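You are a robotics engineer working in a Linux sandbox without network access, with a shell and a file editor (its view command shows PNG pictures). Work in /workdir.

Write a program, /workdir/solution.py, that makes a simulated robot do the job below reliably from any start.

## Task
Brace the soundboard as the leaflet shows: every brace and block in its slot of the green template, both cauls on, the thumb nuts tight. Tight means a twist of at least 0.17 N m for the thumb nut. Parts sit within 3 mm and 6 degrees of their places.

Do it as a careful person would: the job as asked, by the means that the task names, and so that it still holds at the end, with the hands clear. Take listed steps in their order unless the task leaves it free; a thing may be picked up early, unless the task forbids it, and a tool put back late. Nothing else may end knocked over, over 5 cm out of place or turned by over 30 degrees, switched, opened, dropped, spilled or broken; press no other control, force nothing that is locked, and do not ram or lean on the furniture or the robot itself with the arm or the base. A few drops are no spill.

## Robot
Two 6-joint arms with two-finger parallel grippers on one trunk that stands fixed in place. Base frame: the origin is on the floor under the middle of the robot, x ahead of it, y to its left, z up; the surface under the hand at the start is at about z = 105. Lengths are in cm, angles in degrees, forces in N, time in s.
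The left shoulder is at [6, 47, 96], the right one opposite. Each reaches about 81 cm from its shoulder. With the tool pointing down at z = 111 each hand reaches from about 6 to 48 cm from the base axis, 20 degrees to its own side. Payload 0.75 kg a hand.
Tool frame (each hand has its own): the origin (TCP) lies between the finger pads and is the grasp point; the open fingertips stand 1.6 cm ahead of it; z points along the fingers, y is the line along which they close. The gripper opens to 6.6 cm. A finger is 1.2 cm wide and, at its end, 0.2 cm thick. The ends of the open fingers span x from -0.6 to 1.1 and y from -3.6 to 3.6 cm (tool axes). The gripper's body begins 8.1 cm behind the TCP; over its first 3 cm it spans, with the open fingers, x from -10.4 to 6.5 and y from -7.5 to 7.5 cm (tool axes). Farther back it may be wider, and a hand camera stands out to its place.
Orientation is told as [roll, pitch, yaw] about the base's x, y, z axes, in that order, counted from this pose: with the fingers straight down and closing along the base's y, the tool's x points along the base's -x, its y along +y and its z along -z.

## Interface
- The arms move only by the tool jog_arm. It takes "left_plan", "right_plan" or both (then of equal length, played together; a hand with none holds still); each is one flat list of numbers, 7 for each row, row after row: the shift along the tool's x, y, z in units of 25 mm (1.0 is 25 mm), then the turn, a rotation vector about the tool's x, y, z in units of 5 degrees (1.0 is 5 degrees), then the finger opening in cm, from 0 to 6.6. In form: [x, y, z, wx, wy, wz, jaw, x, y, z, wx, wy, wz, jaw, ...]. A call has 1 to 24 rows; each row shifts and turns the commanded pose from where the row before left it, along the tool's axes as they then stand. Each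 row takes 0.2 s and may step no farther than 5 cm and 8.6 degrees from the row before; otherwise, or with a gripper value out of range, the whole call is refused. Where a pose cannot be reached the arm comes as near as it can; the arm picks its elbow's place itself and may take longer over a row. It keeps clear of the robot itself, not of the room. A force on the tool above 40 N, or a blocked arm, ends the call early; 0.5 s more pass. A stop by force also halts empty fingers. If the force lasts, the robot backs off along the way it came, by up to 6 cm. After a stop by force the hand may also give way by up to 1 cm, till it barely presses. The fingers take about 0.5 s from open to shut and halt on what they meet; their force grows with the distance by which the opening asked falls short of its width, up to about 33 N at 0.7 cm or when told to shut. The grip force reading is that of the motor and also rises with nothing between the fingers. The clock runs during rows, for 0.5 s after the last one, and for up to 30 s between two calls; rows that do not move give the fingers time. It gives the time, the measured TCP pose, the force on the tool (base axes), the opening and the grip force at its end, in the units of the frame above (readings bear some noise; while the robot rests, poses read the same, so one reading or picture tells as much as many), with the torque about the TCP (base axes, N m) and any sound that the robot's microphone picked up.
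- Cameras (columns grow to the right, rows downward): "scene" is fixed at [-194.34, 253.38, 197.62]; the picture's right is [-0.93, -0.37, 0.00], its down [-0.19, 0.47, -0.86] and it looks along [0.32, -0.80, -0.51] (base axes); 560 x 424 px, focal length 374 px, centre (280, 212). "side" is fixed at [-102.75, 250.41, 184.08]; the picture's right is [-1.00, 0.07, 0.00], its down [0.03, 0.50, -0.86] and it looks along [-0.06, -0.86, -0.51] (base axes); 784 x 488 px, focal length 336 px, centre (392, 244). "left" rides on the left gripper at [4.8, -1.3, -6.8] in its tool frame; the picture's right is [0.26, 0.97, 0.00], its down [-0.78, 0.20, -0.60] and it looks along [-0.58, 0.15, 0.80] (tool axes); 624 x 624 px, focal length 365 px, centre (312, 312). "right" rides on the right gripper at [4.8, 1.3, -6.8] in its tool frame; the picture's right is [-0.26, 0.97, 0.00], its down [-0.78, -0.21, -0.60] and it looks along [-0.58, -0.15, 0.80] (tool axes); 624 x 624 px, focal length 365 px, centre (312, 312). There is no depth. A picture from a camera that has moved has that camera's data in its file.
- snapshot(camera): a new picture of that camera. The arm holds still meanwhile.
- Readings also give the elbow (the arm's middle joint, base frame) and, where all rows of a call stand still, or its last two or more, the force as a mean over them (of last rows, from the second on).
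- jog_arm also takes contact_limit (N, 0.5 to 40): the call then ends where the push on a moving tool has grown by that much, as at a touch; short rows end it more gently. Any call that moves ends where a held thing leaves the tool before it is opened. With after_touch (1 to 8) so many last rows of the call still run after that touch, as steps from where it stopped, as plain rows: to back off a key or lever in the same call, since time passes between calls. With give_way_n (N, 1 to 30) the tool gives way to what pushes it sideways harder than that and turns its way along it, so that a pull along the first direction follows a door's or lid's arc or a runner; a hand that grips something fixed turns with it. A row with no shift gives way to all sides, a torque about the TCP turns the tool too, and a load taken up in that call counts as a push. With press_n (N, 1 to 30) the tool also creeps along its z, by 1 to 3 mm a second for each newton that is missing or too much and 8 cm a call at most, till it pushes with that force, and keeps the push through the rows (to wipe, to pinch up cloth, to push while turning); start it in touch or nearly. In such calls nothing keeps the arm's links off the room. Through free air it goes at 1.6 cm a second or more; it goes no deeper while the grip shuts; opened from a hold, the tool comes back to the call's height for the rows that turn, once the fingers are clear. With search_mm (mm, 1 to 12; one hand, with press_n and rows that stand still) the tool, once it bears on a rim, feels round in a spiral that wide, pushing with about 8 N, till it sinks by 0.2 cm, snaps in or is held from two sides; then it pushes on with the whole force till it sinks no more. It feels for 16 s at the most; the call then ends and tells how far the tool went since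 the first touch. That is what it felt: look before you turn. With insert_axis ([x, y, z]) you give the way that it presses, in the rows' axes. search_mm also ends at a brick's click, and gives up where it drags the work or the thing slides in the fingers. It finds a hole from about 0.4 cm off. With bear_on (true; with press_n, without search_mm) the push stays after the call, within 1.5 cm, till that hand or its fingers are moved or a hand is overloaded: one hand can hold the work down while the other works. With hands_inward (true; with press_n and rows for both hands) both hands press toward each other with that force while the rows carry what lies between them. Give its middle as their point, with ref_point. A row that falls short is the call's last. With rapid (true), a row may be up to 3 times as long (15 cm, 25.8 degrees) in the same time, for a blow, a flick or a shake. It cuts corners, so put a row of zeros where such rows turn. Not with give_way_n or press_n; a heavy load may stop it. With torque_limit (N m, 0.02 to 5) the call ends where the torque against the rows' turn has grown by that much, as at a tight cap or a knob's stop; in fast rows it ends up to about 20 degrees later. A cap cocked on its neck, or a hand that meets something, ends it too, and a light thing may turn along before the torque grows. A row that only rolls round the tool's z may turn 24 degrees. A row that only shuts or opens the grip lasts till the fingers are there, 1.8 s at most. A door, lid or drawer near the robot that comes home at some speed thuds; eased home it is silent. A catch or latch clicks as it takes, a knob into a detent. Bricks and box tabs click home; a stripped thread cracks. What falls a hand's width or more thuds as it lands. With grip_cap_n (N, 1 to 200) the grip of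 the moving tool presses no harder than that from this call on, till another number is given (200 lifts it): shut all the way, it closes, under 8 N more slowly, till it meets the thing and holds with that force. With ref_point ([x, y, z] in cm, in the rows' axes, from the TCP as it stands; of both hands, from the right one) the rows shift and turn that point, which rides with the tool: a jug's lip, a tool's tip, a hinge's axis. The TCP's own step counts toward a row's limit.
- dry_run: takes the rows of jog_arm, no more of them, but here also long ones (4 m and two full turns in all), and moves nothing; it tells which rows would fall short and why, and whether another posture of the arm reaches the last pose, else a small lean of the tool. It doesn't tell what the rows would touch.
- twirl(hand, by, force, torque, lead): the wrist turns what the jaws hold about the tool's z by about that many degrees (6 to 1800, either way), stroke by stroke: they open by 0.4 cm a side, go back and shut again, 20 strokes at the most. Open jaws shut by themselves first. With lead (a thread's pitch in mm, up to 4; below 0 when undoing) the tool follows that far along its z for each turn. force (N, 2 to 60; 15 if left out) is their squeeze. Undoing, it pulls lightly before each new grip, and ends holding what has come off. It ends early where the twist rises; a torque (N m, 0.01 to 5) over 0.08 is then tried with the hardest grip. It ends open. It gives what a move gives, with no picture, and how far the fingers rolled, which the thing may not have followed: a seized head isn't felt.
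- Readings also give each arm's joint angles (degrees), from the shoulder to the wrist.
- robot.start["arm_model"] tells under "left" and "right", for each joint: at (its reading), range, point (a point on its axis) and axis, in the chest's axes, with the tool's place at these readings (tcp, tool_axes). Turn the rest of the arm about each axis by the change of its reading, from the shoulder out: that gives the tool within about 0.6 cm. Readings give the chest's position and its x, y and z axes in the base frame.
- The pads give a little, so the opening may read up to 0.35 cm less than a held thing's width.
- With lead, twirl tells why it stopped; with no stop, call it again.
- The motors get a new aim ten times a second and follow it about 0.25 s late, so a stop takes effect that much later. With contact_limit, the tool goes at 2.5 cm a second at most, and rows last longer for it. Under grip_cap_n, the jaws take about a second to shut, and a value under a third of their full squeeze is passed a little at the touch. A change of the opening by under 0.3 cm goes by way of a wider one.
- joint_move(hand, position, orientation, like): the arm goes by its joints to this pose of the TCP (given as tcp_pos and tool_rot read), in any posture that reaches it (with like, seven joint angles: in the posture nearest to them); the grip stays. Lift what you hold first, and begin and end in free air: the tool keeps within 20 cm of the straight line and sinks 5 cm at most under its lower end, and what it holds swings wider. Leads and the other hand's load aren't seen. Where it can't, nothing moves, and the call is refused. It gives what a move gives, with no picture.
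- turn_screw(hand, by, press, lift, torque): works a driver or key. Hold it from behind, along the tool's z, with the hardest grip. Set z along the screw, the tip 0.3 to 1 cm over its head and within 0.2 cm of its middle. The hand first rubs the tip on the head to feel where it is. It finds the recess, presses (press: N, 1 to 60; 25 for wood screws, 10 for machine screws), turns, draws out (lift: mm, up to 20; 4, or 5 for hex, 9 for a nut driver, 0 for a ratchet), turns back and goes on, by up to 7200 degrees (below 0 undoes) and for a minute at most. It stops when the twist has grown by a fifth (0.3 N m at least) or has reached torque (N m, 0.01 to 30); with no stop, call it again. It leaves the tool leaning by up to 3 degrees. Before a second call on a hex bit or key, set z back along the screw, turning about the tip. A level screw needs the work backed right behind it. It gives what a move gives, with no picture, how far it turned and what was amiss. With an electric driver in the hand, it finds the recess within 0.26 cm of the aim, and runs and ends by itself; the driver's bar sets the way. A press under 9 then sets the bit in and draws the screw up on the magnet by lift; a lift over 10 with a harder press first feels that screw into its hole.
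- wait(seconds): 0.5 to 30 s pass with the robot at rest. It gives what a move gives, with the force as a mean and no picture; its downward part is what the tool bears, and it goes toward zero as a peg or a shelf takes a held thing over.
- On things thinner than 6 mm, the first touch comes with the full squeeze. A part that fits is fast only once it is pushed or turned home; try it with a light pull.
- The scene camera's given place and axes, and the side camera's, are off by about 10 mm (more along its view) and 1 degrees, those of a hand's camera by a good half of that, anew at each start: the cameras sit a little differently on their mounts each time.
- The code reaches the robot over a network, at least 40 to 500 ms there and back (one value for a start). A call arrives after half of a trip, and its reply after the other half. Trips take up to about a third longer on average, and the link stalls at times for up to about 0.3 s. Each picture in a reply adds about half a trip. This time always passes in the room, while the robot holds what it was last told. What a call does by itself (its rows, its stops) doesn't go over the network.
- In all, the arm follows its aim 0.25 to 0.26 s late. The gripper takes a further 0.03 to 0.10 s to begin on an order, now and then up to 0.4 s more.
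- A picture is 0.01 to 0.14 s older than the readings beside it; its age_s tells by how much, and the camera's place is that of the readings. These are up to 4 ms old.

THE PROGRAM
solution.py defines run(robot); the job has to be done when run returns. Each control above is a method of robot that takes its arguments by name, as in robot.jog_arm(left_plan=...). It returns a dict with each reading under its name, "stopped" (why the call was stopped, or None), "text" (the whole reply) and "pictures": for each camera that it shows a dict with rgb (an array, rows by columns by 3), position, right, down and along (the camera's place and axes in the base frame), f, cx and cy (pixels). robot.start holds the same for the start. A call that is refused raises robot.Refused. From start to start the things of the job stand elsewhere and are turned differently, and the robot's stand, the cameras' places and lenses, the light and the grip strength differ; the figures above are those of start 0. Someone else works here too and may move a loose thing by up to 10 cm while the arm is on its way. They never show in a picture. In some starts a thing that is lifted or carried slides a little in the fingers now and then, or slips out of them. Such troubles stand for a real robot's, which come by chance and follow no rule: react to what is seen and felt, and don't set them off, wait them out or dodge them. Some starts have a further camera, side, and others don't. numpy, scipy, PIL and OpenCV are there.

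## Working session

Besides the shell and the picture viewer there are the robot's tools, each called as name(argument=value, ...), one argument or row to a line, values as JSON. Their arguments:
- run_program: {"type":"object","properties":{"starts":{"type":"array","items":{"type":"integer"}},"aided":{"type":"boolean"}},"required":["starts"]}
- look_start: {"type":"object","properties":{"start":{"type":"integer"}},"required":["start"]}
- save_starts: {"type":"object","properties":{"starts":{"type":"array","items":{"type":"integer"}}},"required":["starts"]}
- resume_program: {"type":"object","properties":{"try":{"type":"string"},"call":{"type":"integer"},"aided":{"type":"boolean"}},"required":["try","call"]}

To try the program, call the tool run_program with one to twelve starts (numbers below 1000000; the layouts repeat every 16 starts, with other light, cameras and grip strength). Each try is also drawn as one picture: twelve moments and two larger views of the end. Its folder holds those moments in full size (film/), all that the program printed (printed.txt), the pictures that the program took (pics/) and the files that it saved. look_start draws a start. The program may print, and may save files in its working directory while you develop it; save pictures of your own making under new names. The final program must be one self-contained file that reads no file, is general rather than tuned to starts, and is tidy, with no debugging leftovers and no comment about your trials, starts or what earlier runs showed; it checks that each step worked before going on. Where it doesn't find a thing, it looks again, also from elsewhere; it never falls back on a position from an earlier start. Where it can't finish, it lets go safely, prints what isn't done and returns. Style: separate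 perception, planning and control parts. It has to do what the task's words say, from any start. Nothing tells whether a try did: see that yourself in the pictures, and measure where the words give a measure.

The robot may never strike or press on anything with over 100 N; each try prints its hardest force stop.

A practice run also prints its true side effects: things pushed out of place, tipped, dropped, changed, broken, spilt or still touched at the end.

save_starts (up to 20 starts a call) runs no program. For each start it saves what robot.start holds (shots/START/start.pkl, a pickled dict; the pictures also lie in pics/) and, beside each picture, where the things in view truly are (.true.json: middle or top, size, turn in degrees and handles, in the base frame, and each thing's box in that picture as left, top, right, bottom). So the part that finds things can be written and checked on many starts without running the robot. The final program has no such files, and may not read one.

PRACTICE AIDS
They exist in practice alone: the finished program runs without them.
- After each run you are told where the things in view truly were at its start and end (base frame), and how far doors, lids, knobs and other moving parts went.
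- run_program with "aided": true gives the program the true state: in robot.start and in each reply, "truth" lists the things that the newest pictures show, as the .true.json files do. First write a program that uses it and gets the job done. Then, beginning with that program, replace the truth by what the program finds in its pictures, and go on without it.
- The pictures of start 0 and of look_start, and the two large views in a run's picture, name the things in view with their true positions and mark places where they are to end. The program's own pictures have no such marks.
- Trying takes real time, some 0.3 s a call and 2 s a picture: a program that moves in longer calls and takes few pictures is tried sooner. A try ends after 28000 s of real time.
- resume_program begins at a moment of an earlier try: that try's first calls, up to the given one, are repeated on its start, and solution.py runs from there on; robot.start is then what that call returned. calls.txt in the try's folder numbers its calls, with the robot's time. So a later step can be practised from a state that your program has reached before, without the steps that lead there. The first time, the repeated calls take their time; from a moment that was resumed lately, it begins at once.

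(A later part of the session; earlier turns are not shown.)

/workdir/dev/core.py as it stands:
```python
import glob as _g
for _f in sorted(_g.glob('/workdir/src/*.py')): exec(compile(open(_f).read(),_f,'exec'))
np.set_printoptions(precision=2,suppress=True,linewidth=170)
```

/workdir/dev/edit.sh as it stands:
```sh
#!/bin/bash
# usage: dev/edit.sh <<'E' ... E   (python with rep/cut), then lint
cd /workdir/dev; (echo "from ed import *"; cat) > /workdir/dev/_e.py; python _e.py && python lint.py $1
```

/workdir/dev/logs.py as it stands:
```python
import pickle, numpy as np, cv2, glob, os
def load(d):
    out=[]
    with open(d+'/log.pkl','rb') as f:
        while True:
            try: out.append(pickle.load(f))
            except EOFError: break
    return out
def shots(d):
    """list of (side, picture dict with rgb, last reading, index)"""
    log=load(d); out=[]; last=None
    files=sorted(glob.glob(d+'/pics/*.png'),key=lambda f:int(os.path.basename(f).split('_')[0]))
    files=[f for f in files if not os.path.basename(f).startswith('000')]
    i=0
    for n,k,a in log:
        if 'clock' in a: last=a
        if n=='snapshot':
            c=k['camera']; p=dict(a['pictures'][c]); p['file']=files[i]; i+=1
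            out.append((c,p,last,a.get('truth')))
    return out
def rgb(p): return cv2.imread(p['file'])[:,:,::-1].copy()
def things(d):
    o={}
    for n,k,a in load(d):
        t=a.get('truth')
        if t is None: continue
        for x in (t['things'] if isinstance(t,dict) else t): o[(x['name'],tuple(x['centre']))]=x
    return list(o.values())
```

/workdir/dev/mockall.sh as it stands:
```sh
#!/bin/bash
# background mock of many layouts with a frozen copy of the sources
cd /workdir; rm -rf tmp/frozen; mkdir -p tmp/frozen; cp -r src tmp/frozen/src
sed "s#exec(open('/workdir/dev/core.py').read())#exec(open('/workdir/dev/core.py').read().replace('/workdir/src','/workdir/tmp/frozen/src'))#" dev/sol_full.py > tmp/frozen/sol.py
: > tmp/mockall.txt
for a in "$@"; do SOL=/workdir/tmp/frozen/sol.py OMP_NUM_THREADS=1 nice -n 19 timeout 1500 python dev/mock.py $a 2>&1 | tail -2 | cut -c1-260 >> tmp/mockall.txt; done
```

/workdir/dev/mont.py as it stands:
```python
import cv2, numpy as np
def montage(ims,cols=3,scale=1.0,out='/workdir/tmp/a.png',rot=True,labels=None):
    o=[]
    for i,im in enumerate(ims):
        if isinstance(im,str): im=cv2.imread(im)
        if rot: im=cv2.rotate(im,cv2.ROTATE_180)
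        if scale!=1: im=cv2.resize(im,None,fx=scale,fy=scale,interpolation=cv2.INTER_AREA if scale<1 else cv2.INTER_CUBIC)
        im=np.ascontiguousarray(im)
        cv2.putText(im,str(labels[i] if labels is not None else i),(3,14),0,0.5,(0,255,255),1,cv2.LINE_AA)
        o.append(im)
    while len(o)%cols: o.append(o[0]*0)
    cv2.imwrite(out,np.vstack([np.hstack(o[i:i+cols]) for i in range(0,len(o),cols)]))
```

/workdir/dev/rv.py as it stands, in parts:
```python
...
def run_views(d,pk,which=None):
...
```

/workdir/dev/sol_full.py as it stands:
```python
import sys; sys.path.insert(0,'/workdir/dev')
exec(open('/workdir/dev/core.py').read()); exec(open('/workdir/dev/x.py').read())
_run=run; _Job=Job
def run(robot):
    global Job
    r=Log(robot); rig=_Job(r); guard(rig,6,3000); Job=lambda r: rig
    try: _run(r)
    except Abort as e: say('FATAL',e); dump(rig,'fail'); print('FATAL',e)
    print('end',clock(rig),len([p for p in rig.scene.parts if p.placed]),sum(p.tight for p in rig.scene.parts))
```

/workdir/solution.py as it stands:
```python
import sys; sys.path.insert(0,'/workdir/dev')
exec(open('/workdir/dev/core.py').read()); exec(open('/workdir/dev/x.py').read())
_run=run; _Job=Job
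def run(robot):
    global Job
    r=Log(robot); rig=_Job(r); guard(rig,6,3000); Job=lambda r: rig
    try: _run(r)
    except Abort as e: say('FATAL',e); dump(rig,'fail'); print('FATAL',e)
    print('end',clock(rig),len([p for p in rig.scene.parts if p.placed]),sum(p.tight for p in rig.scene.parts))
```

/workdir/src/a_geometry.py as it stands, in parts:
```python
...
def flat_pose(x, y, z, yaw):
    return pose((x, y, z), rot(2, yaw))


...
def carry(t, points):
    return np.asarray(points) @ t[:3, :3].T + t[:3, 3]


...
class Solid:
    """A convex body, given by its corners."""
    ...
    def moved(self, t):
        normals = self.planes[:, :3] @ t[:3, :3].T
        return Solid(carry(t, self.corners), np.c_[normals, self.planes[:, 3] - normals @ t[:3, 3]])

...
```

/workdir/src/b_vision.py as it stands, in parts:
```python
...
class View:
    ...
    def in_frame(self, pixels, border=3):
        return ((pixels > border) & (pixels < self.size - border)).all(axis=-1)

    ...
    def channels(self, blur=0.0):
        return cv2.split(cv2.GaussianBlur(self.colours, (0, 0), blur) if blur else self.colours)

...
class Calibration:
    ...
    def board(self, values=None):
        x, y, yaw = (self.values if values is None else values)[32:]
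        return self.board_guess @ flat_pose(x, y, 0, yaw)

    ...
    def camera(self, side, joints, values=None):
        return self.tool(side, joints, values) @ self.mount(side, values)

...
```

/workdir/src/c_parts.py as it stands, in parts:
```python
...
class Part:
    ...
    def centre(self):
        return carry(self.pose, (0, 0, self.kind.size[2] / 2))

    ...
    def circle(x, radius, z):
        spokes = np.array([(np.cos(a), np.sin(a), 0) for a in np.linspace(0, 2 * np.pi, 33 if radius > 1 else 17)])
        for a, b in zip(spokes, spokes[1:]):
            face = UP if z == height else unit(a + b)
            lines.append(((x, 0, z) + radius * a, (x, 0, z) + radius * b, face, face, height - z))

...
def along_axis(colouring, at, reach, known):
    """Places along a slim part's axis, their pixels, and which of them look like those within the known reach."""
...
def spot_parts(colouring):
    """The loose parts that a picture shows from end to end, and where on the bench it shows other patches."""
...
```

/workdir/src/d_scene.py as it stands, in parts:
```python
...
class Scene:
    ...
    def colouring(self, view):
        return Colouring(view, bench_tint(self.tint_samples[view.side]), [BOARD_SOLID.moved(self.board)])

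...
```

```bash
cd /workdir; grep -n -B14 -A14 SETBACK runs/035_start66/notes.txt | cut -c1-190; grep -n -B10 -A10 SETBACK runs/035_start68/notes.txt | cut -c1-190
```

```text
609-   proof 0.28 0.29 0.30 ok
610-  stroke 2205 False 0.3 2.37 False []
611-  board -0.03 0.03 0.03 0.04 0.03 0.03 rough
612-  pic 615
613-DUMP n0 call 615 clock 1125.7
614- berth 17 None
615-  board None None
616-  pic 618
617- carry thumb nut 52.16 -50.86 80.70 r(u0 l0) t 1132.8
618-  board None None
619-  pic 620
620-  track ('0.00 0.02 0.00', '0.01 0.01 0.00', '0.76')
621-  pick miss -0.14 -0.03 0.01 gap 2.33 after -0.13 0.00 -0.07
622-STOP right stopped in row 8 (right hand): the held thing left the tool; the commanded pose is now the measured one
623:SETBACK Setback('stopped in row 8 (right hand): the held thing left the tool; the commanded pose is now the measured one') 1142.2 
624-DUMP s1 call 626 clock 1142.2
625-  board -0.10 0.05 0.04 0.01 0.05 -0.05 
626-  pic 629
627-  board 0.05 0.04 -0.12 -0.06 -0.14 -0.05 
628-  pic 631
629-  board None None
630-  pic 633
631- carry thumb nut 52.75 -49.97 80.70 r(u-0 l5) t 1151.9
632-  board None None
633-  pic 635
634-  track ('0.01 -0.01 0.00', '0.01 0.01 0.00', '0.79')
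635-  pick miss 0.00 -0.01 -0.06 gap 2.42 after 0.02 -0.00 -0.01
636-  board -0.06 -0.00 -0.06 0.06 0.18 -0.05 
637-  pic 641
239-  confirm 0.04 TRUE foot 82.3 tilt 0
240-DUMP p5 call 251 clock 486.4
241- berth 6 None
242-  board None None
243-  pic 253
244- carry finger brace 78.32 38.80 80.65 l(u0 l45) t 492.2
245-  board None None
246-  pic 256
247-  track ('-0.04 0.00 0.09', '0.01 0.01 0.21', '0.79')
248-  pick miss 0.49 -0.08 0.22 gap 2.04 after 0.49 -0.08 0.22
249:SETBACK Setback('the fingers missed the finger brace') 502.8 
250-DUMP s1 call 262 clock 502.8
251-  board 0.03 -0.04 0.01 -0.09 -0.04 0.04 rough
252-  pic 267
253-  board None None
254-  pic 269
255- carry finger brace 78.33 38.83 80.65 l(u0 l45) t 514.5
256-  board None None
257-  pic 271
258-  track ('-0.04 0.04 -0.09', '0.01 0.01 0.22', '0.83')
259-  pick miss 0.15 0.05 0.12 gap 0.68 after 0.09 -0.02 0.06
```

```bash
cd /workdir/dev; cat > /tmp/q.py <<'E'
import sys; sys.path.insert(0,'/workdir/dev')
from logs import *
import numpy as np
L=load('../runs/035_start66')
for i in range(619,628):
    n,k,r=L[i]
    t=[x for x in r.get('truth') or [] if 'nut' in x['name'] and abs(x['centre'][1]+50)<6]
    print(i,n,r['clock'],r['right_tcp_pos'],r['right_finger_gap'],r['right_grasp_force'],len(k.get('right_plan',[]))//7,[(x['centre'],x['tilt']) for x in t], (r.get('stopped') or '')[:50], [l for l in r['text'].split('\n') if 'ound' in l or 'hear' in l])
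E
python /tmp/q.py; cd ..; grep -l "left the tool" runs/*/notes.txt runs/*/printed.txt 2>/dev/null; ls runs/035_start66
```

```text
619 jog_arm 1134.6 [52.5, -51.35, 84.8] 3.71 0.1 4 []  []
runs/019_start0/notes.txt
runs/020_start0/notes.txt
runs/021_start7/notes.txt
runs/029_start22/notes.txt
runs/031_start17/notes.txt
runs/031_start20/notes.txt
runs/031_start42/notes.txt
runs/031_start43/notes.txt
runs/035_start66/notes.txt
calls.txt
drawn.pkl
film
film.png
log.pkl
n0.pkl
n1.pkl
n2.pkl
n3.pkl
n4.pkl
n5.pkl
notes.txt
p0.pkl
p1.pkl
p10.pkl
p11.pkl
p12.pkl
p13.pkl
p14.pkl
p2.pkl
p3.pkl
p4.pkl
p5.pkl
p6.pkl
p7.pkl
p8.pkl
p9.pkl
pics
printed.txt
s1.pkl
solution.py
survey.pklTraceback (most recent call last):
  File "/tmp/q.py", line 8, in <module>
    print(i,n,r['clock'],r['right_tcp_pos'],r['right_finger_gap'],r['right_grasp_force'],len(k.get('right_plan',[]))//7,[(x['centre'],x['tilt']) for x in t], (r.get('stopped') or '')[:50], [l for l in r['text'].split('\n') if 'ound' in l or 'hear' in l])
              ~^^^^^^^^^
KeyError: 'clock'
```

```bash
cd /workdir/dev; cat > /tmp/q.py <<'E'
import sys; sys.path.insert(0,'/workdir/dev')
from logs import *
import numpy as np
L=load('../runs/035_start66')
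for i in range(619,630):
    n,k,r=L[i]
    t=[x for x in r.get('truth') or [] if 'nut' in x['name'] and abs(x['centre'][1]+50)<6]
    print(i,n,r.get('clock'),r.get('right_tcp_pos'),r.get('right_finger_gap'),r.get('right_grasp_force'),len(k.get('right_plan',[]))//7,[(x['centre'],x['tilt']) for x in t], (r.get('stopped') or '')[:50], [l for l in r.get('text','').split('\n') if 'ound' in l or 'hear' in l])
E
python /tmp/q.py; cd ..; for r in 029_start22 031_start17 031_start20 031_start42 031_start43; do grep -B4 -m1 "left the tool" runs/$r/notes.txt | cut -c1-150; done
```

```text
619 jog_arm 1134.6 [52.5, -51.35, 84.8] 3.71 0.1 4 []  []
620 snapshot None None None None 0 []  []
621 jog_arm 1135.8 [52.5, -51.37, 84.15] 3.71 0.1 1 []  []
622 jog_arm 1137.0 [52.41, -51.36, 82.33] 3.71 0.2 3 []  []
623 jog_arm 1137.9 [52.34, -51.45, 82.25] 3.71 0.1 1 []  []
624 jog_arm 1138.9 [52.34, -51.42, 82.33] 2.33 30.0 1 []  []
625 jog_arm 1139.9 [52.48, -51.5, 83.78] 2.33 29.8 2 []  []
626 jog_arm 1142.2 [50.9, -41.26, 92.88] 0.01 23.3 18 [] stopped in row 8 (right hand): the held thing left []
627 joint_move 1143.1 [50.82, -41.28, 92.59] 0.01 24.0 0 []  []
628 jog_arm 1146.2 [27.01, -33.92, 118.45] 6.6 0.1 12 []  []
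629 snapshot None None None None 0 []  []
   proof 17.5 [0.09 0.13 0.36] [-1.5  1.6  5.2] 14.8 2.37
   proof 21.0 [0.02 0.12 0.35] [-4.7  5.6  3.5] 18.3 2.38
   proof 24.5 [-0.14 -0.08  0.3 ] [-7.5 10.9  3.5] 21.8 2.35
   proof 28.0 [-0.02  0.1   0.31] [-6.   8.1  3.4] 25.6 2.36
STOP left stopped in row 10 (left hand): the held thing left the tool; the commanded pose is now the measured one
  pic 59
   drag -5.60 0.02 0.00 1.46 [2.5 2.2 4. ] ([65.0, 7.0, 83.3], -90.0, 80.0)
   drag -2.23 0.29 0.00 1.48 [16.8  6.1  0.7] ([62.5, 6.3, 83.3], -93.0, 80.0)
   drag -1.20 -2.71 0.00 1.47 [-13.8 -18.2  -0.7] ([62.2, 8.1, 83.3], -97.0, 80.0)
STOP right stopped in row 5 (right hand): the held thing left the tool; the commanded pose is now the measured one
  pic 45
   drag -5.60 -0.03 0.00 1.47 [-3.5  4.3  3.2] ([50.0, 7.0, 83.3], -90.0, 80.0)
   drag -2.86 -1.25 0.00 1.52 [18.7 -8.4  0.2] ([47.5, 7.5, 83.3], -92.0, 80.0)
   drag -2.13 2.66 0.00 1.53 [-1.8 14.2 -4.4] ([46.5, 4.9, 83.3], -86.0, 80.0)
STOP left stopped in row 5 (left hand): the held thing left the tool; the commanded pose is now the measured one
   drag -5.60 -0.02 0.00 1.44 [ 0.  -0.3  6.7] ([50.0, 2.0, 83.3], -90.0, 80.0)
   drag -3.29 -1.32 0.00 1.48 [ 18.9 -11.9  -0.5] ([47.8, 2.7, 83.3], -92.0, 80.0)
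   drag -2.52 2.50 0.00 1.49 [-3.  16.2 -5.5] ([46.8, 0.2, 83.3], -87.0, 80.0)
   drag 0.72 -1.40 0.00 0.01 [ 3.6 -5.3 -1.9] ([44.5, 1.9, 83.3], -92.0, 80.0)
STOP left stopped in row 1 (left hand): the held thing left the tool; the commanded pose is now the measured one
  pic 44
   drag -5.15 -0.02 0.00 1.47 [3.  4.7 9.2] ([50.0, -3.0, 83.3], -90.0, 80.0)
   drag -2.51 1.06 0.00 1.55 [21.8 10.6 -1.3] ([47.3, -3.7, 83.3], -89.0, 80.0)
   drag -1.30 -2.88 0.00 1.51 [ -6.2 -18.3  -2.5] ([46.1, -1.3, 83.3], -94.0, 80.0)
STOP right stopped in row 5 (right hand): the held thing left the tool; the commanded pose is now the measured one
```

```bash
cd /workdir; dev/edit.sh <<'E'
rep('c','''        if length < 2.5 * width or not 0.5 < width < 4:
            continue
        at = flat_pose(x, y, TABLE_Z, yaw)
''','''        at = flat_pose(x, y, TABLE_Z, yaw)
        if length < 2.5 * width or not 0.5 < width < 4 or np.linalg.norm(at[:3, 3] - view.camera[:3, 3]) > 50:
            continue
''')
rep('b','''    r, g, b = view.channels(1.0)
    green = view.green()
    dark''','''    r, _, b = view.channels(1.0)
    green = view.green()
    dark''')
rep('b','''    count, labels, stats, _ = cv2.connectedComponentsWithStats(solid)''','''    _, labels, stats, _ = cv2.connectedComponentsWithStats(solid)''')
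rep('f','''

# ======================================================================================
# Skills: looking, travelling, picking up and setting down
# ======================================================================================
''','')
rep('g','''@dataclass
class Load:''','''
# ======================================================================================
# Skills: looking, travelling, picking up and setting down
# ======================================================================================

@dataclass
class Load:''')
E
tail -5 src/f_control.py | cat -A | cut -c1-100; head -8 src/g_rig.py; cd dev; python t_all.py '035*65:0-40' '035*75:0-100' '035*66:0-30' '035*68:0-30'
```

```text
        picture = self.robot.snapshot(camera=self.side)["pictures"][self.side]$
        axes = Rotation.from_matrix(np.array([picture["right"], picture["down"], picture["along"]]).
        tool = pose(np.array(picture["position"]), axes) @ inverse(camera_mount(self.side))$
        self.joints = refined_joints(self.side, self.joints, tool)$
        return View(self.side, picture, self.joints, self.gap)$


# ======================================================================================
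# Skills: looking, travelling, picking up and setting down
# ======================================================================================

@dataclass
class Load:
035*65:0-40 {('T', np.True_): 12, ('M', np.True_): 113, ('T', False): 1} 0.25s/pic ['True T lower cross brace 46.25 26.92 d41', 'True T lower cross brace 46.24 26.92 d43', 'False T upper cross brace 46.29 27.94 d26', 'True T lower cross brace 46.26 26.93 d44', 'True T lower cross brace 46.18 26.90 d30', 'True T lower cross brace 46.18 26.91 d32']
035*75:0-100 {('M', np.True_): 330, ('T', np.True_): 17} 0.25s/pic ['True T lower cross brace 40.59 21.99 d42', 'True T lower cross brace 40.54 22.01 d42', 'True T lower cross brace 40.59 21.93 d43', 'True T lower cross brace 40.52 22.02 d43', 'True T lower cross brace 40.59 22.01 d42', 'True T lower cross brace 40.55 21.93 d43', 'True T lower cross brace 40.55 22.01 d43', 'True T lower cross brace 40.58 21.99 d42']
035*66:0-30 {('M', np.True_): 67, ('T', np.True_): 2} 0.21s/pic []
035*68:0-30 {('M', np.True_): 59, ('T', np.True_): 9} 0.20s/pic []Traceback (most recent call last):
  File "/workdir/dev/_e.py", line 15, in <module>
    rep('f','''
    ~~~^^^^^^^^
    
    
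    ...<2 lines>...
    # ======================================================================================
    ^^^^^^^^^^^^^^^^^^^^^^^^^^^^^^^^^^^^^^^^^^^^^^^^^^^^^^^^^^^^^^^^^^^^^^^^^^^^^^^^^^^^^^^^
    ''','')
    ^^^^^^^
  File "/workdir/dev/ed.py", line 5, in rep
    s=open(_p(f)).read(); assert s.count(old)==n,(f,s.count(old),old[:70]); open(_p(f),'w').write(s.replace(old,new))
                                 ^^^^^^^^^^^^^^^
AssertionError: ('f', 0, '\n\n# ==================================================================')
```

```bash
cd /workdir/dev; cat > /tmp/q.py <<'E'
import sys; sys.path.insert(0,'/workdir/dev')
from rv import *
import off; off.say=lambda *a:0
d=glob.glob('../runs/035*65')[0]
sc,V=run_views(d,'survey',range(0,40))
for i,v in enumerate(V):
    col=sc.colouring(v)
    for p in off.spot_parts(col)[0]:
        if p.kind is UPPER_CROSS and abs(p.centre[0]-46.3)<1:
            print(i,p.centre,p.distance)
            al,px,sh,ok=off.along_axis(col,p.pose,18,10)
            print(''.join('.' if not s else '#' if o else 'o' for s,o in zip(sh,ok)))
            im=v.rgb.copy()
            for q,s,o in zip(px,sh,ok):
                if v.in_frame(q): cv2.circle(im,tuple(int(x) for x in q),1,(0,255,0) if o else (255,0,0),-1)
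            cv2.imwrite('../tmp/a.png',im[...,::-1])
E
python /tmp/q.py
```

```text
22 [46.29 27.94 80.8 ] 25.822057981307893
................oooo#######################################################################################################################################ooooooooooooooooooooooooo
```

View /workdir/tmp/a.png

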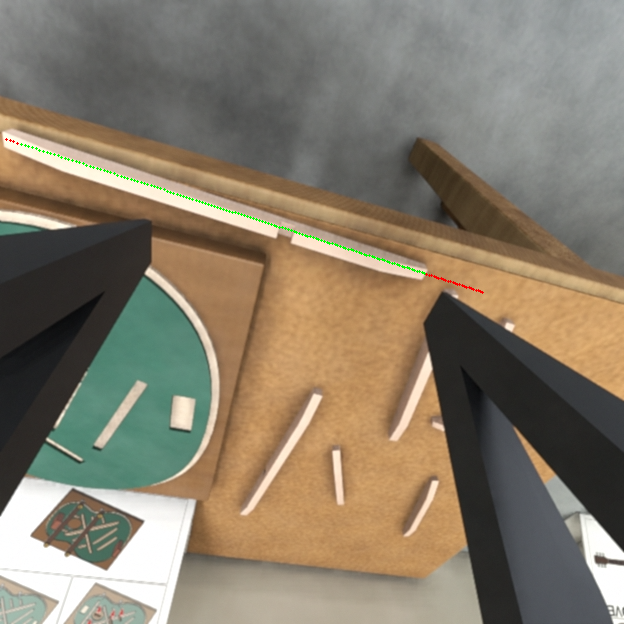

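```bash
cd /workdir; dev/edit.sh <<'E'
rep('c','''shown[stretch[0] - 4:stretch[-1] + 5].all()''','''shown[max(stretch[0] - 8, 0):stretch[-1] + 9].all()''')
E
cd dev; python t_all.py '035*65:0-40' '035*75:60-100' | cut -c1-400; cd ..; cp dev/sol_full.py solution.py; (OMP_NUM_THREADS=1 timeout 560 python dev/mock.py 1 2>&1 | tail -2 | cut -c1-260) & (OMP_NUM_THREADS=1 timeout 560 python dev/mock.py 11 move1 2>&1 | tail -2 | cut -c1-260); wait
```

```text
ok
035*65:0-40 {('T', np.True_): 11, ('M', np.True_): 113} 0.25s/pic ['True T lower cross brace 46.25 26.92 d41', 'True T lower cross brace 46.24 26.92 d43', 'True T lower cross brace 46.26 26.93 d44', 'True T lower cross brace 46.18 26.90 d30', 'True T lower cross brace 46.18 26.91 d32']
035*75:60-100 {('M', np.True_): 138, ('T', np.True_): 6} 0.23s/pic ['True T lower cross brace 40.55 22.01 d43', 'True T lower cross brace 40.58 21.99 d42', 'True T lower cross brace 40.56 21.95 d43', 'True T lower cross brace 40.55 21.93 d43', 'True T lower cross brace 40.59 22.01 d42']
end 1754.1 19 4
mock 11 82s real clock 1754 unplaced [] nuts [2198, 2202, 2202, 2201] board [-3.3 -0.9] []
end 2173.6 18 3
mock 1 108s real clock 2174 unplaced ['thumb nut'] nuts [2201, 2198, 0, 2197] board [ -8.7 -22.8] []
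```

```bash
cd /workdir; grep -n "SETBACK\|berth\|FATAL\|screw\|carry thumb" tmp/mock1/notes.txt | tail -40 | cut -c1-200; tail -12 tmp/mock1/notes.txt | cut -c1-200
```

```text
62: berth 0 None
85: berth 1 None
132: berth 2 None
155: berth 3 None
180: berth 4 None
216: berth 5 None
239: berth 6 None
275: berth 7 None
297: berth 8 None
319: berth 9 [59.82 39.71  0.  ]
448: berth 10 None
484: berth 11 None
524: berth 12 None
605: berth 13 None
659: berth 14 None
716: berth 15 None
719: carry thumb nut 61.30 -36.66 80.70 r(u0 l25)>l(u0 l20) t 1200.2
732: carry thumb nut 48.75 0.75 80.70 l(u0 l20) t 1225.3
749: screw 15 left 280 lean 0 t 1253.0
782: berth 17 None
785: carry thumb nut 57.10 -30.08 80.70 r(u0 l20)>l(u0 l20) t 1362.5
798: carry thumb nut 48.79 0.67 80.70 l(u0 l20) t 1390.4
815: screw 17 left 280 lean 0 t 1416.9
848: berth 16 None
851: carry thumb nut 75.72 -41.45 80.70 r(u-0 l35)>l(u-0 l30) t 1525.6
864: carry thumb nut 48.61 0.84 80.70 l(u-0 l30) t 1551.1
881: screw 16 left 90 lean 45 t 1578.8
957: berth 18 [ 59.06 -20.1    0.  ]
1179: berth 18 None
1180:SETBACK Setback("the thumb nut can't be brought to its place") 2164.6 
1184:SETBACK Setback("the thumb nut can't be brought to its place") 2166.1 
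1188:SETBACK Setback("the thumb nut can't be brought to its place") 2167.6 
1192:SETBACK Setback("the thumb nut can't be brought to its place") 2169.1 
1196:SETBACK Setback("the thumb nut can't be brought to its place") 2170.6 
1200:SETBACK Setback("the thumb nut can't be brought to its place") 2172.1 
1204:SETBACK Setback("the thumb nut can't be brought to its place") 2173.6 
1206:FATAL too many setbacks
SETBACK Setback("the thumb nut can't be brought to its place") 2170.6 
DUMP s5 call 1289 clock 2170.6
  board -0.02 -0.01 -0.01 -0.03 0.02 0.01 rough
  pic 1291
SETBACK Setback("the thumb nut can't be brought to its place") 2172.1 
DUMP s6 call 1291 clock 2172.1
  board -0.02 -0.03 -0.02 -0.05 0.02 -0.00 rough
  pic 1293
SETBACK Setback("the thumb nut can't be brought to its place") 2173.6 
DUMP s7 call 1293 clock 2173.6
FATAL too many setbacks
DUMP fail call 1293 clock 2173.6
```

```bash
cd /workdir; sed -n 955,1181p tmp/mock1/notes.txt | grep -v "drag\|pic \|board \|work\|relaxed\|opened\|hold\|track" | cut -c1-200; cat dev/t_pl.py; cat > /tmp/q.py <<'E'
import pickle
d=pickle.load(open('/workdir/tmp/mock1/fail.pkl','rb'))
for p in d['parts']:
    if p['slot'] is None: print(p['kind'],p['pose'][:3,3].round(1),p['distance'])
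E
python /tmp/q.py
```

```text
DUMP n2 call 1000 clock 1776.7
 berth 18 [ 59.06 -20.1    0.  ]
STOP left blocked
STOP right blocked
STOP right blocked
STOP right blocked
STOP right blocked
STOP right blocked
STOP right blocked
STOP right blocked
STOP right blocked
STOP right blocked
STOP right blocked
STOP right blocked
STOP right blocked
STOP right blocked
 berth 18 None
SETBACK Setback("the thumb nut can't be brought to its place") 2164.6 
DUMP s1 call 1281 clock 2164.6
import sys; sys.path.insert(0,'/workdir/dev')
from rv import *
sc=Scene(); restore_scene(sc,pickle.load(open(sys.argv[1],'rb')))
p=[q for q in sc.parts if q.kind is UPPER_CROSS][0]; print(p.pose[:3,3],yaw_of(p.pose),p.notch_votes)
print([plan_steadying(sc,s,[q for q in sc.parts if q.kind is LOWER_CROSS][0])[1] for s in SIDES])
G=GRASPS[UPPER_CROSS]; rel=sc.relief(p)
for name,at in (('take',p.pose),('put',sc.board@PLACES[1][1])):
    c=posture_costs(sc.calibration,'right',at@np.array([g.tool for g in G])); ok=[n for n in np.flatnonzero(np.isfinite(c)) if not G[n].slant]
    print(name,len(ok),sum(hand_is_clear(rel,at@G[n].tool,(1.3,2.1)) for n in ok))
for b in (None,'left','right'):
    r=plan_carries(sc,p,sc.board@ways_to_lie(1),(),b); print(b,r[1],r[0] and [c.side+gdesc(c.grasp) for c in r[0]])
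thumb nut [ 79.4 -31.8  80. ] 24.87766768435303
```

```bash
cd /workdir; sed -n 955,1030p tmp/mock1/notes.txt | cut -c1-200; grep -n -i "blocked" -B12 -A6 dev/mock.py | head -90
```

```text
  pic 1000
DUMP n2 call 1000 clock 1776.7
 berth 18 [ 59.06 -20.1    0.  ]
  board -0.00 0.02 -0.02 0.08 0.03 0.02 
  pic 1002
   drag -0.00 -10.00 0.00 0.00 0.0 2.08 [0 0 0] ([59.1, 39.9, 0.0], 0, 80)
   drag -0.00 -10.00 0.20 -1.18 0.0 2.08 [0 0 0] ([59.1, 39.9, 0.0], 0, 80)
   drag -0.00 -10.00 0.40 -2.37 0.0 2.08 [0 0 0] ([59.1, 39.9, 0.0], 0, 80)
   drag -0.00 -10.00 0.61 -3.55 0.0 2.08 [0 0 0] ([59.1, 39.9, 0.0], 0, 80)
   drag -0.00 -10.00 0.81 -4.73 0.0 2.08 [0 0 0] ([59.1, 39.9, 0.0], 0, 80)
   drag -0.00 -10.00 1.01 -5.80 2.5 2.08 [0 0 0] ([59.1, 39.9, 0.0], 0, 80)
   drag -0.00 -10.00 1.21 -5.80 5.0 2.08 [0 0 0] ([59.1, 39.9, 0.0], 0, 80)
   drag -0.79 -9.21 0.50 -5.80 5.0 2.08 [0 0 0] ([59.9, 39.1, 0.0], 0, 80)
   drag -0.50 -8.99 0.18 -5.80 7.5 2.08 [0 0 0] ([59.6, 38.9, 0.0], 0, 80)
   drag -1.08 -7.50 -0.94 -5.70 7.5 2.08 [0 0 0] ([60.2, 37.4, 0.0], 0, 80)
   drag 1.93 -5.52 0.83 -4.60 7.5 2.08 [0 0 0] ([57.2, 35.4, 0.0], 0, 80)
   drag -0.49 -2.22 -0.00 -2.62 7.5 2.08 [0 0 0] ([59.6, 32.1, 0.0], 0, 80)
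   drag -0.49 -2.22 -0.28 -3.88 7.5 2.08 [0 0 0] ([59.6, 32.1, 0.0], 0, 80)
   drag -0.61 -2.15 -0.69 -5.10 7.5 2.08 [0 0 0] ([59.7, 32.0, 0.0], 0, 80)
STOP left blocked
  board None None
  pic 1024
  board None None
  board 5.30 2.54 2.34 -0.01 0.01 0.01 rough
  pic 1026
  board 0.01 0.01 -0.02 0.01 -0.00 0.00 
  pic 1028
   drag 0.76 -8.94 0.00 0.00 0.0 2.08 [0 0 0] ([55.3, 24.6, 0.0], 0, 80)
   drag 0.76 -8.94 0.62 -1.03 0.0 2.08 [0 0 0] ([55.3, 24.6, 0.0], 0, 80)
   drag 0.76 -8.94 1.25 -2.05 0.0 2.08 [0 0 0] ([55.3, 24.6, 0.0], 0, 80)
   drag 0.58 -8.78 1.64 -3.01 0.0 2.08 [0 0 0] ([55.5, 24.4, 0.0], 0, 80)
   drag 0.23 -8.37 1.62 -3.90 0.0 2.08 [0 0 0] ([55.8, 24.0, 0.0], 0, 80)
   drag -0.01 -7.96 1.44 -4.92 0.0 2.08 [0 0 0] ([56.1, 23.6, 0.0], 0, 80)
   drag -0.22 -7.34 1.01 -5.80 0.0 2.08 [0 0 0] ([56.3, 23.0, 0.0], 0, 80)
   drag -0.26 -6.85 0.66 -5.80 0.0 2.08 [0 0 0] ([56.3, 22.5, 0.0], 0, 80)
   drag -0.26 -6.85 0.57 -5.80 2.5 2.08 [0 0 0] ([56.3, 22.5, 0.0], 0, 80)
   drag 0.89 -4.42 0.42 -4.58 2.5 2.08 [0 0 0] ([55.2, 20.1, 0.0], 0, 80)
   drag 0.83 -4.34 1.39 -5.30 2.5 2.08 [0 0 0] ([55.2, 20.0, 0.0], 0, 80)
   drag 1.63 0.09 1.16 -1.76 2.5 2.08 [0 0 0] ([54.4, 15.6, 0.0], 0, 80)
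  board -0.02 -0.03 -0.01 -0.06 0.02 -0.00 rough
  pic 1046
  board 0.03 -0.03 -0.01 -0.08 -0.09 -0.03 
  pic 1048
   drag 1.17 -8.92 0.00 0.00 0.0 2.08 [0 0 0] ([54.4, 15.6, 0.0], 0, 80)
   drag 1.17 -8.92 0.81 -0.89 0.0 2.08 [0 0 0] ([54.4, 15.6, 0.0], 0, 80)
   drag 1.08 -8.84 1.50 -1.76 0.0 2.08 [0 0 0] ([54.5, 15.5, 0.0], 0, 80)
   drag 0.70 -8.42 1.70 -2.57 0.0 2.08 [0 0 0] ([54.9, 15.1, 0.0], 0, 80)
   drag 0.38 -7.96 1.69 -3.53 0.0 2.08 [0 0 0] ([55.2, 14.6, 0.0], 0, 80)
   drag 0.15 -7.48 1.55 -4.60 0.0 2.08 [0 0 0] ([55.4, 14.1, 0.0], 0, 80)
   drag -0.01 -6.85 1.27 -5.61 0.0 2.08 [0 0 0] ([55.6, 13.5, 0.0], 0, 80)
   drag -0.04 -6.04 0.93 -5.80 0.0 2.08 [0 0 0] ([55.6, 12.7, 0.0], 0, 80)
   drag -0.09 -5.68 0.89 -5.80 2.5 2.08 [0 0 0] ([55.7, 12.3, 0.0], 0, 80)
   drag 2.16 -1.99 0.82 -2.93 2.5 2.08 [0 0 0] ([53.4, 8.6, 0.0], 0, 80)
   drag 1.11 -0.93 1.55 -2.27 2.5 2.08 [0 0 0] ([54.5, 7.6, 0.0], 0, 80)
   drag 0.20 0.26 1.36 -1.73 2.5 2.08 [0 0 0] ([55.4, 6.4, 0.0], 0, 80)
  board -0.01 -0.03 0.00 -0.06 0.02 -0.01 rough
  pic 1066
  board 0.01 -0.00 -0.01 0.00 -0.06 0.06 
  pic 1069
   drag 1.23 -8.84 0.00 0.00 0.0 2.08 [0 0 0] ([55.4, 6.4, 0.0], 0, 80)
   drag 1.29 -8.78 -0.56 -1.00 0.0 2.08 [0 0 0] ([55.3, 6.3, 0.0], 0, 80)
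   drag 1.39 -8.64 -0.99 -2.01 0.0 2.08 [0 0 0] ([55.2, 6.2, 0.0], 0, 80)
   drag 1.48 -8.48 -1.31 -3.06 0.0 2.08 [0 0 0] ([55.1, 6.0, 0.0], 0, 80)
   drag 1.55 -8.30 -1.53 -4.14 0.0 2.08 [0 0 0] ([55.1, 5.8, 0.0], 0, 80)
   drag 1.61 -8.11 -1.68 -5.25 0.0 2.08 [0 0 0] ([55.0, 5.6, 0.0], 0, 80)
   drag 1.65 -7.90 -1.76 -5.80 2.5 2.08 [0 0 0] ([55.0, 5.4, 0.0], 0, 80)
   drag 1.65 -7.90 -1.95 -5.80 5.0 2.08 [0 0 0] ([55.0, 5.4, 0.0], 0, 80)
STOP right blocked
  board 0.50 -0.06 0.10 -0.10 0.12 -0.01 rough
  pic 1085
  board 0.00 -0.03 -0.00 -0.09 0.01 -0.03 
  pic 1087
   drag 1.44 -8.13 0.00 0.00 0.0 2.08 [0 0 0] ([54.7, 4.3, 0.0], 0, 80)
   drag 1.44 -8.13 -0.60 -1.04 0.0 2.08 [0 0 0] ([54.7, 4.3, 0.0], 0, 80)
   drag 1.50 -8.05 -1.10 -2.06 0.0 2.08 [0 0 0] ([54.7, 4.2, 0.0], 0, 80)
   drag 1.64 -7.82 -1.38 -3.05 0.0 2.08 [0 0 0] ([54.5, 3.9, 0.0], 0, 80)
64-            p=h[1]; P=T@h[2]
65-            top=86.5 if p.kind in(NUT,CAUL) else 83.95 if p.kind is UPPER_CROSS else 82.7
66-            if p.slot is not None and P[2,3]<top: G=s.board@PLACES[p.slot][1]; T=shifted(T,(G[:3,3]-P[:3,3])*(1,1,0)); P=T@h[2]
67-            else: p.slot=None
68-            z,n=s.support(p,P)
69-            if P[2,3]<top and n is not None: p.slot=n; p.z0=z
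70-            if P[2,3]<z: T=shifted(T,UP*(z-P[2,3])+(old[:3,3]-T[:3,3])*(.7,.7,0)*(n is None))
71-            p.pose=T@h[2]
72-            if 'slip%d'%s.picks in s.troubles and np.linalg.norm(p.pose[:2,3]-h[3])>6:
73-                s.troubles.remove('slip%d'%s.picks); s.drop(p,False); s.held[k]=None; s.gap[k]=0.; stop='the held thing left the tool'
74-        elif h and h[0]=='board':
75-            q0=backward(k,old)[0]; J=old[:3,:3]@jacobian(k,q0)[:3]*57.3/100; C=J@np.diag(1/np.degrees(STIFFNESS))@J.T*100; e=T[:3,3]-old[:3,3]; d=np.zeros(3)
76:            if np.linalg.norm(e)>8.3: stop='blocked'
77-            for _ in range(3000):
78-                F=np.linalg.solve(C,e-d)
79-                if np.hypot(*F[:2])<s.mu*(15-F[2]): break
80-                d+=.004*unit(F*(1,1,0))
81-            T=shifted(old,d); s.board=shifted(s.board,d)
82-            for p in s.parts:
```

```bash
cd /workdir; dev/edit.sh <<'E'
rep('d','''        """Which sets of points (..., n, 3) the board would come too near, were it slid to this point."""
        here = BOARD_SOLID.moved(self.board)
        swept = Solid(np.vstack([here.corners, here.corners + goal - self.board[:3, 3]]))
        return swept.clearance(points).min(axis=-1) < np.minimum(2.2, here.clearance(points).min(axis=-1) - 0.4)
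''','''        """Which sets of points (..., n, 3) the board would come too near, or shut in behind it, were it slid to this point."""
        def clearance(*shifts):
            return Solid(np.vstack([here + shift for shift in shifts])).clearance(points).min(axis=-1)

        here, way, back = carry(self.board, BOARD_SOLID.corners), goal - self.board[:3, 3], 14 * self.home[:3, 0]
        shut_in = (clearance(way, way + back) < 0) & (clearance(0, back) > 1)
        return shut_in | (clearance(0, way) < np.minimum(2.2, clearance(0) - 0.4))
''')
E
(OMP_NUM_THREADS=1 timeout 560 python dev/mock.py 1 2>&1 | tail -2 | cut -c1-260) & (OMP_NUM_THREADS=1 timeout 560 python dev/mock.py 5 2>&1 | tail -2 | cut -c1-260); wait; grep -n "SETBACK\|berth 1[5-8]\|FATAL\|screw\|carry thumb\|blocked" tmp/mock1/notes.txt | tail -40 | cut -c1-200; sed -n 1,62p dev/mock.py
```

```text
ok
end 1663.8 19 4
mock 5 64s real clock 1664 unplaced [] nuts [2202, 2201, 2202, 2200] board [-3.1  0. ] []
end 2465.6 19 4
mock 1 111s real clock 2466 unplaced [] nuts [2201, 2202, 2201, 2201] board [-2.4 -0.3] []
338:STOP left blocked
355:STOP left blocked
375:STOP left blocked
392:STOP left blocked
410:STOP left blocked
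716: berth 15 None
719: carry thumb nut 61.30 -36.66 80.70 r(u0 l25)>l(u0 l20) t 1200.2
732: carry thumb nut 48.75 0.75 80.70 l(u0 l20) t 1225.3
749: screw 15 left 280 lean 0 t 1253.0
782: berth 17 None
785: carry thumb nut 57.10 -30.08 80.70 r(u0 l20)>l(u0 l20) t 1362.5
798: carry thumb nut 48.79 0.67 80.70 l(u0 l20) t 1390.4
815: screw 17 left 280 lean 0 t 1416.9
848: berth 16 None
851: carry thumb nut 75.72 -41.45 80.70 r(u-0 l35)>l(u-0 l30) t 1525.6
864: carry thumb nut 48.61 0.84 80.70 l(u-0 l30) t 1551.1
881: screw 16 left 90 lean 45 t 1578.8
957: berth 18 [ 59.06 -20.1    0.  ]
960: carry thumb nut 79.41 -31.77 80.70 r(u-0 l50) t 1782.6
987:STOP left blocked
1035:STOP right blocked
1050:STOP right blocked
1051:STOP right blocked
1070:STOP right blocked
1083:STOP right blocked
1096:STOP right blocked
1109:STOP right blocked
1122:STOP right blocked
1135:STOP right blocked
1136:STOP right blocked
1149:STOP right blocked
1164:STOP right blocked
1165:STOP right blocked
1168: berth 18 None
1171: carry thumb nut 72.59 -46.97 80.70 r(u-0 l30) t 2159.8
1188: screw 18 right 120 lean 35 t 2186.7
1249: berth 15 None
1250: screw 15 right 280 lean 0 t 2358.9
1260: berth 17 None
1261: screw 17 right 280 lean 0 t 2373.7
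"""offline stand-in for the robot: python mock.py LAYOUT [trouble...]; runs solution.py in tmp/mockN"""
import sys,os,pickle,runpy,time,types
import numpy as np, cv2
sys.path.insert(0,'/workdir/dev')
exec(open('/workdir/dev/core.py').read())
LAY=pickle.load(open('/workdir/dev/layouts.pkl','rb'))
COL={'brace':(205,180,160),'block':(140,88,78),'caul':(100,66,56),'nut':(150,122,45)}
def faces(s):
    out=[]
    for p in s.planes:
        c=s.corners[np.abs(s.corners@p[:3]+p[3])<1e-3]
        if len(c)>=3: out.append((p[:3],c))
    return out
_g=np.mgrid[-25:25:.025,-25:25:.025].transpose(1,2,0)+.0125
_f='/workdir/tmp/mocktex.npy'
if not os.path.exists(_f):
    o=np.zeros((2000,2000),'u1'); cv2.fillPoly(o,[np.round((template_outline(.3)[0][:,::-1]+25)*40-.5).astype('i4')],1)
    gr=(o>0)&(np.linalg.norm(_g-SOUND_HOLE[:2],axis=-1)>SOUND_HOLE[2])
    for k,x,y,a in SLOTS: gr&=(np.abs((_g-(x,y))@rot(2,a)[:2,:2])>(np.array(k.size[:2])+(SLOT_PLAY[::-1] if k.family=='block' else SLOT_PLAY))/2).any(-1)
    np.save(_f,gr+2*cv2.dilate(o,cv2.getStructuringElement(2,(57,57))))
TEX=np.load(_f)
class Refused(Exception): pass
class Mock:
    Refused=Refused
    def __init__(s,lay,troubles=()):
        T=LAY[lay]; b=[t for t in T if t['name']=='bracing board']; c=b[0]['centre'] if b else [50,2]
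        s.board=flat_pose(c[0],c[1]+.5,0,0); s.home=s.board.copy(); s.parts=[]; s.t=0; s.troubles=list(troubles); s.rng=np.random.default_rng(lay); s.picks=0; s.mu=.8
        for t in T:
            k=[k for k in KINDS if k.name in t['name']]
            if k: s.parts.append(types.SimpleNamespace(kind=k[0],pose=flat_pose(*t['centre'][:2],80,t['yaw']+90*(k[0].family=='block')),slot=None,angle=0))
        if sum(p.kind is NUT for p in s.parts)<4: s.parts.append(types.SimpleNamespace(kind=NUT,pose=flat_pose(*{2:(52,-51),5:(47,-44),10:(44,-49),12:(31,-44)}[lay],80,0),slot=None,angle=0))
        s.cmd={'left':tool_pose((37.6,25.85,104.75)),'right':tool_pose((37,-65.9,108.4))}
        s.tool=dict(s.cmd); s.gap={k:6.6 for k in SIDES}; s.held={k:None for k in SIDES}; s.tz={k:0. for k in SIDES}
        s.aim={k:backward(k,s.cmd[k])[0] for k in SIDES}; s.rising={k:np.zeros(6,bool) for k in SIDES}; s.start=s.reply()
    def truth(s):
        return [dict(name=p.kind.name,centre=carry(p.pose,(0,0,p.kind.size[2]/2)).round(1).tolist(),yaw=round(yaw_of(p.pose)),tilt=round(tilt_of(p.pose)),foot_top_z=[round(p.pose[2,3],1),0]) for p in s.parts]+[dict(name='bracing board',centre=s.board[:3,3].round(1).tolist(),yaw=round(yaw_of(s.board)),tilt=0,foot_top_z=[80,0])]
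    def reply(s,stopped=None,text=''):
        r=dict(clock=round(s.t,1),stopped=stopped,text=text,pictures={},truth=s.truth())
        for k in SIDES:
            r.update({k+'_tcp_pos':s.tool[k][:3,3].round(2).tolist(),k+'_tool_rot':np.round(pose_angles(s.tool[k]),1).tolist(),k+'_force':[0,0,0],k+'_wrist_torque':[0,0,s.tz[k]+.05],
              k+'_finger_gap':s.gap[k],k+'_joint angles':np.insert(backward(k,s.tool[k])[0],2,0).round(1).tolist()})
        return r
    def support(s,p,T):
        if p.kind is UPPER_CROSS and p.slot is None:
            d=carry(inverse(s.board@PLACES[1][1]),T[:3,3])
            if abs(d[0])<1.2 and .2<=abs(d[1])<1.3: return (83.15 if abs(d[0]-.1)<.06 or p.pose[2,3]<83.8 else 83.95),None
        for n,(k,G) in enumerate(PLACES):
            G=s.board@G
            if k is p.kind and all(q.slot!=n for q in s.parts if q is not p) and np.linalg.norm(G[:2,3]-T[:2,3])<(.12 if k is NUT else .25) and (k is NUT or abs(G[:3,0]@T[:3,0])>.99) and (not k.notch or G[:3,0]@T[:3,0]>0): return G[2,3]+.53*(k is NUT),n
        L=carry(inverse(s.board),T[:3,3])
        if p.kind in(NUT,CAUL) and min(abs(L[1]+2),abs(L[1]+14.2))<1 and abs(abs(L[0])-13.8*(p.kind is NUT))<1: return 86.5,None
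        if abs(L[0])<16.8 and abs(L[1]+.5)<22.5: return (83.95 if p.kind is UPPER_CROSS and np.hypot(L[0]-1.6,L[1]+.4)<1.5 else 82.7),None
        return 80,None
    def go(s,k,cmd,jaw,o):
        q,spare=backward(k,cmd); text=''
        if spare<0: text='out of reach'; cmd=forward(k,q)
        s.cmd[k]=cmd; ch=q-s.aim[k]; s.aim[k]=q; s.rising[k]=np.where(abs(ch)>.005,ch>0,s.rising[k])
        a=types.SimpleNamespace(side=k,rising=np.ones(6,bool),trim=0); lo=Arm.lag(a,q); a.rising=~a.rising; hi=Arm.lag(a,q)
        old=s.tool[k]; T=forward(k,np.clip(backward(k,old)[0],q+lo,q+hi)); h=s.held[k]; stop=None; s.tz[k]=0
        if h and jaw>s.gap[k]+.1:
            if h[0]=='part': s.drop(h[1],True)
            s.held[k]=h=None
```

```bash
cd /workdir; cmp solution.py dev/sol_full.py && python dev/lint.py; nohup dev/mockall.sh 0 2 4 6 7 8 9 10 12 13 14 15 >/dev/null 2>&1 &
```

```text
ok
```

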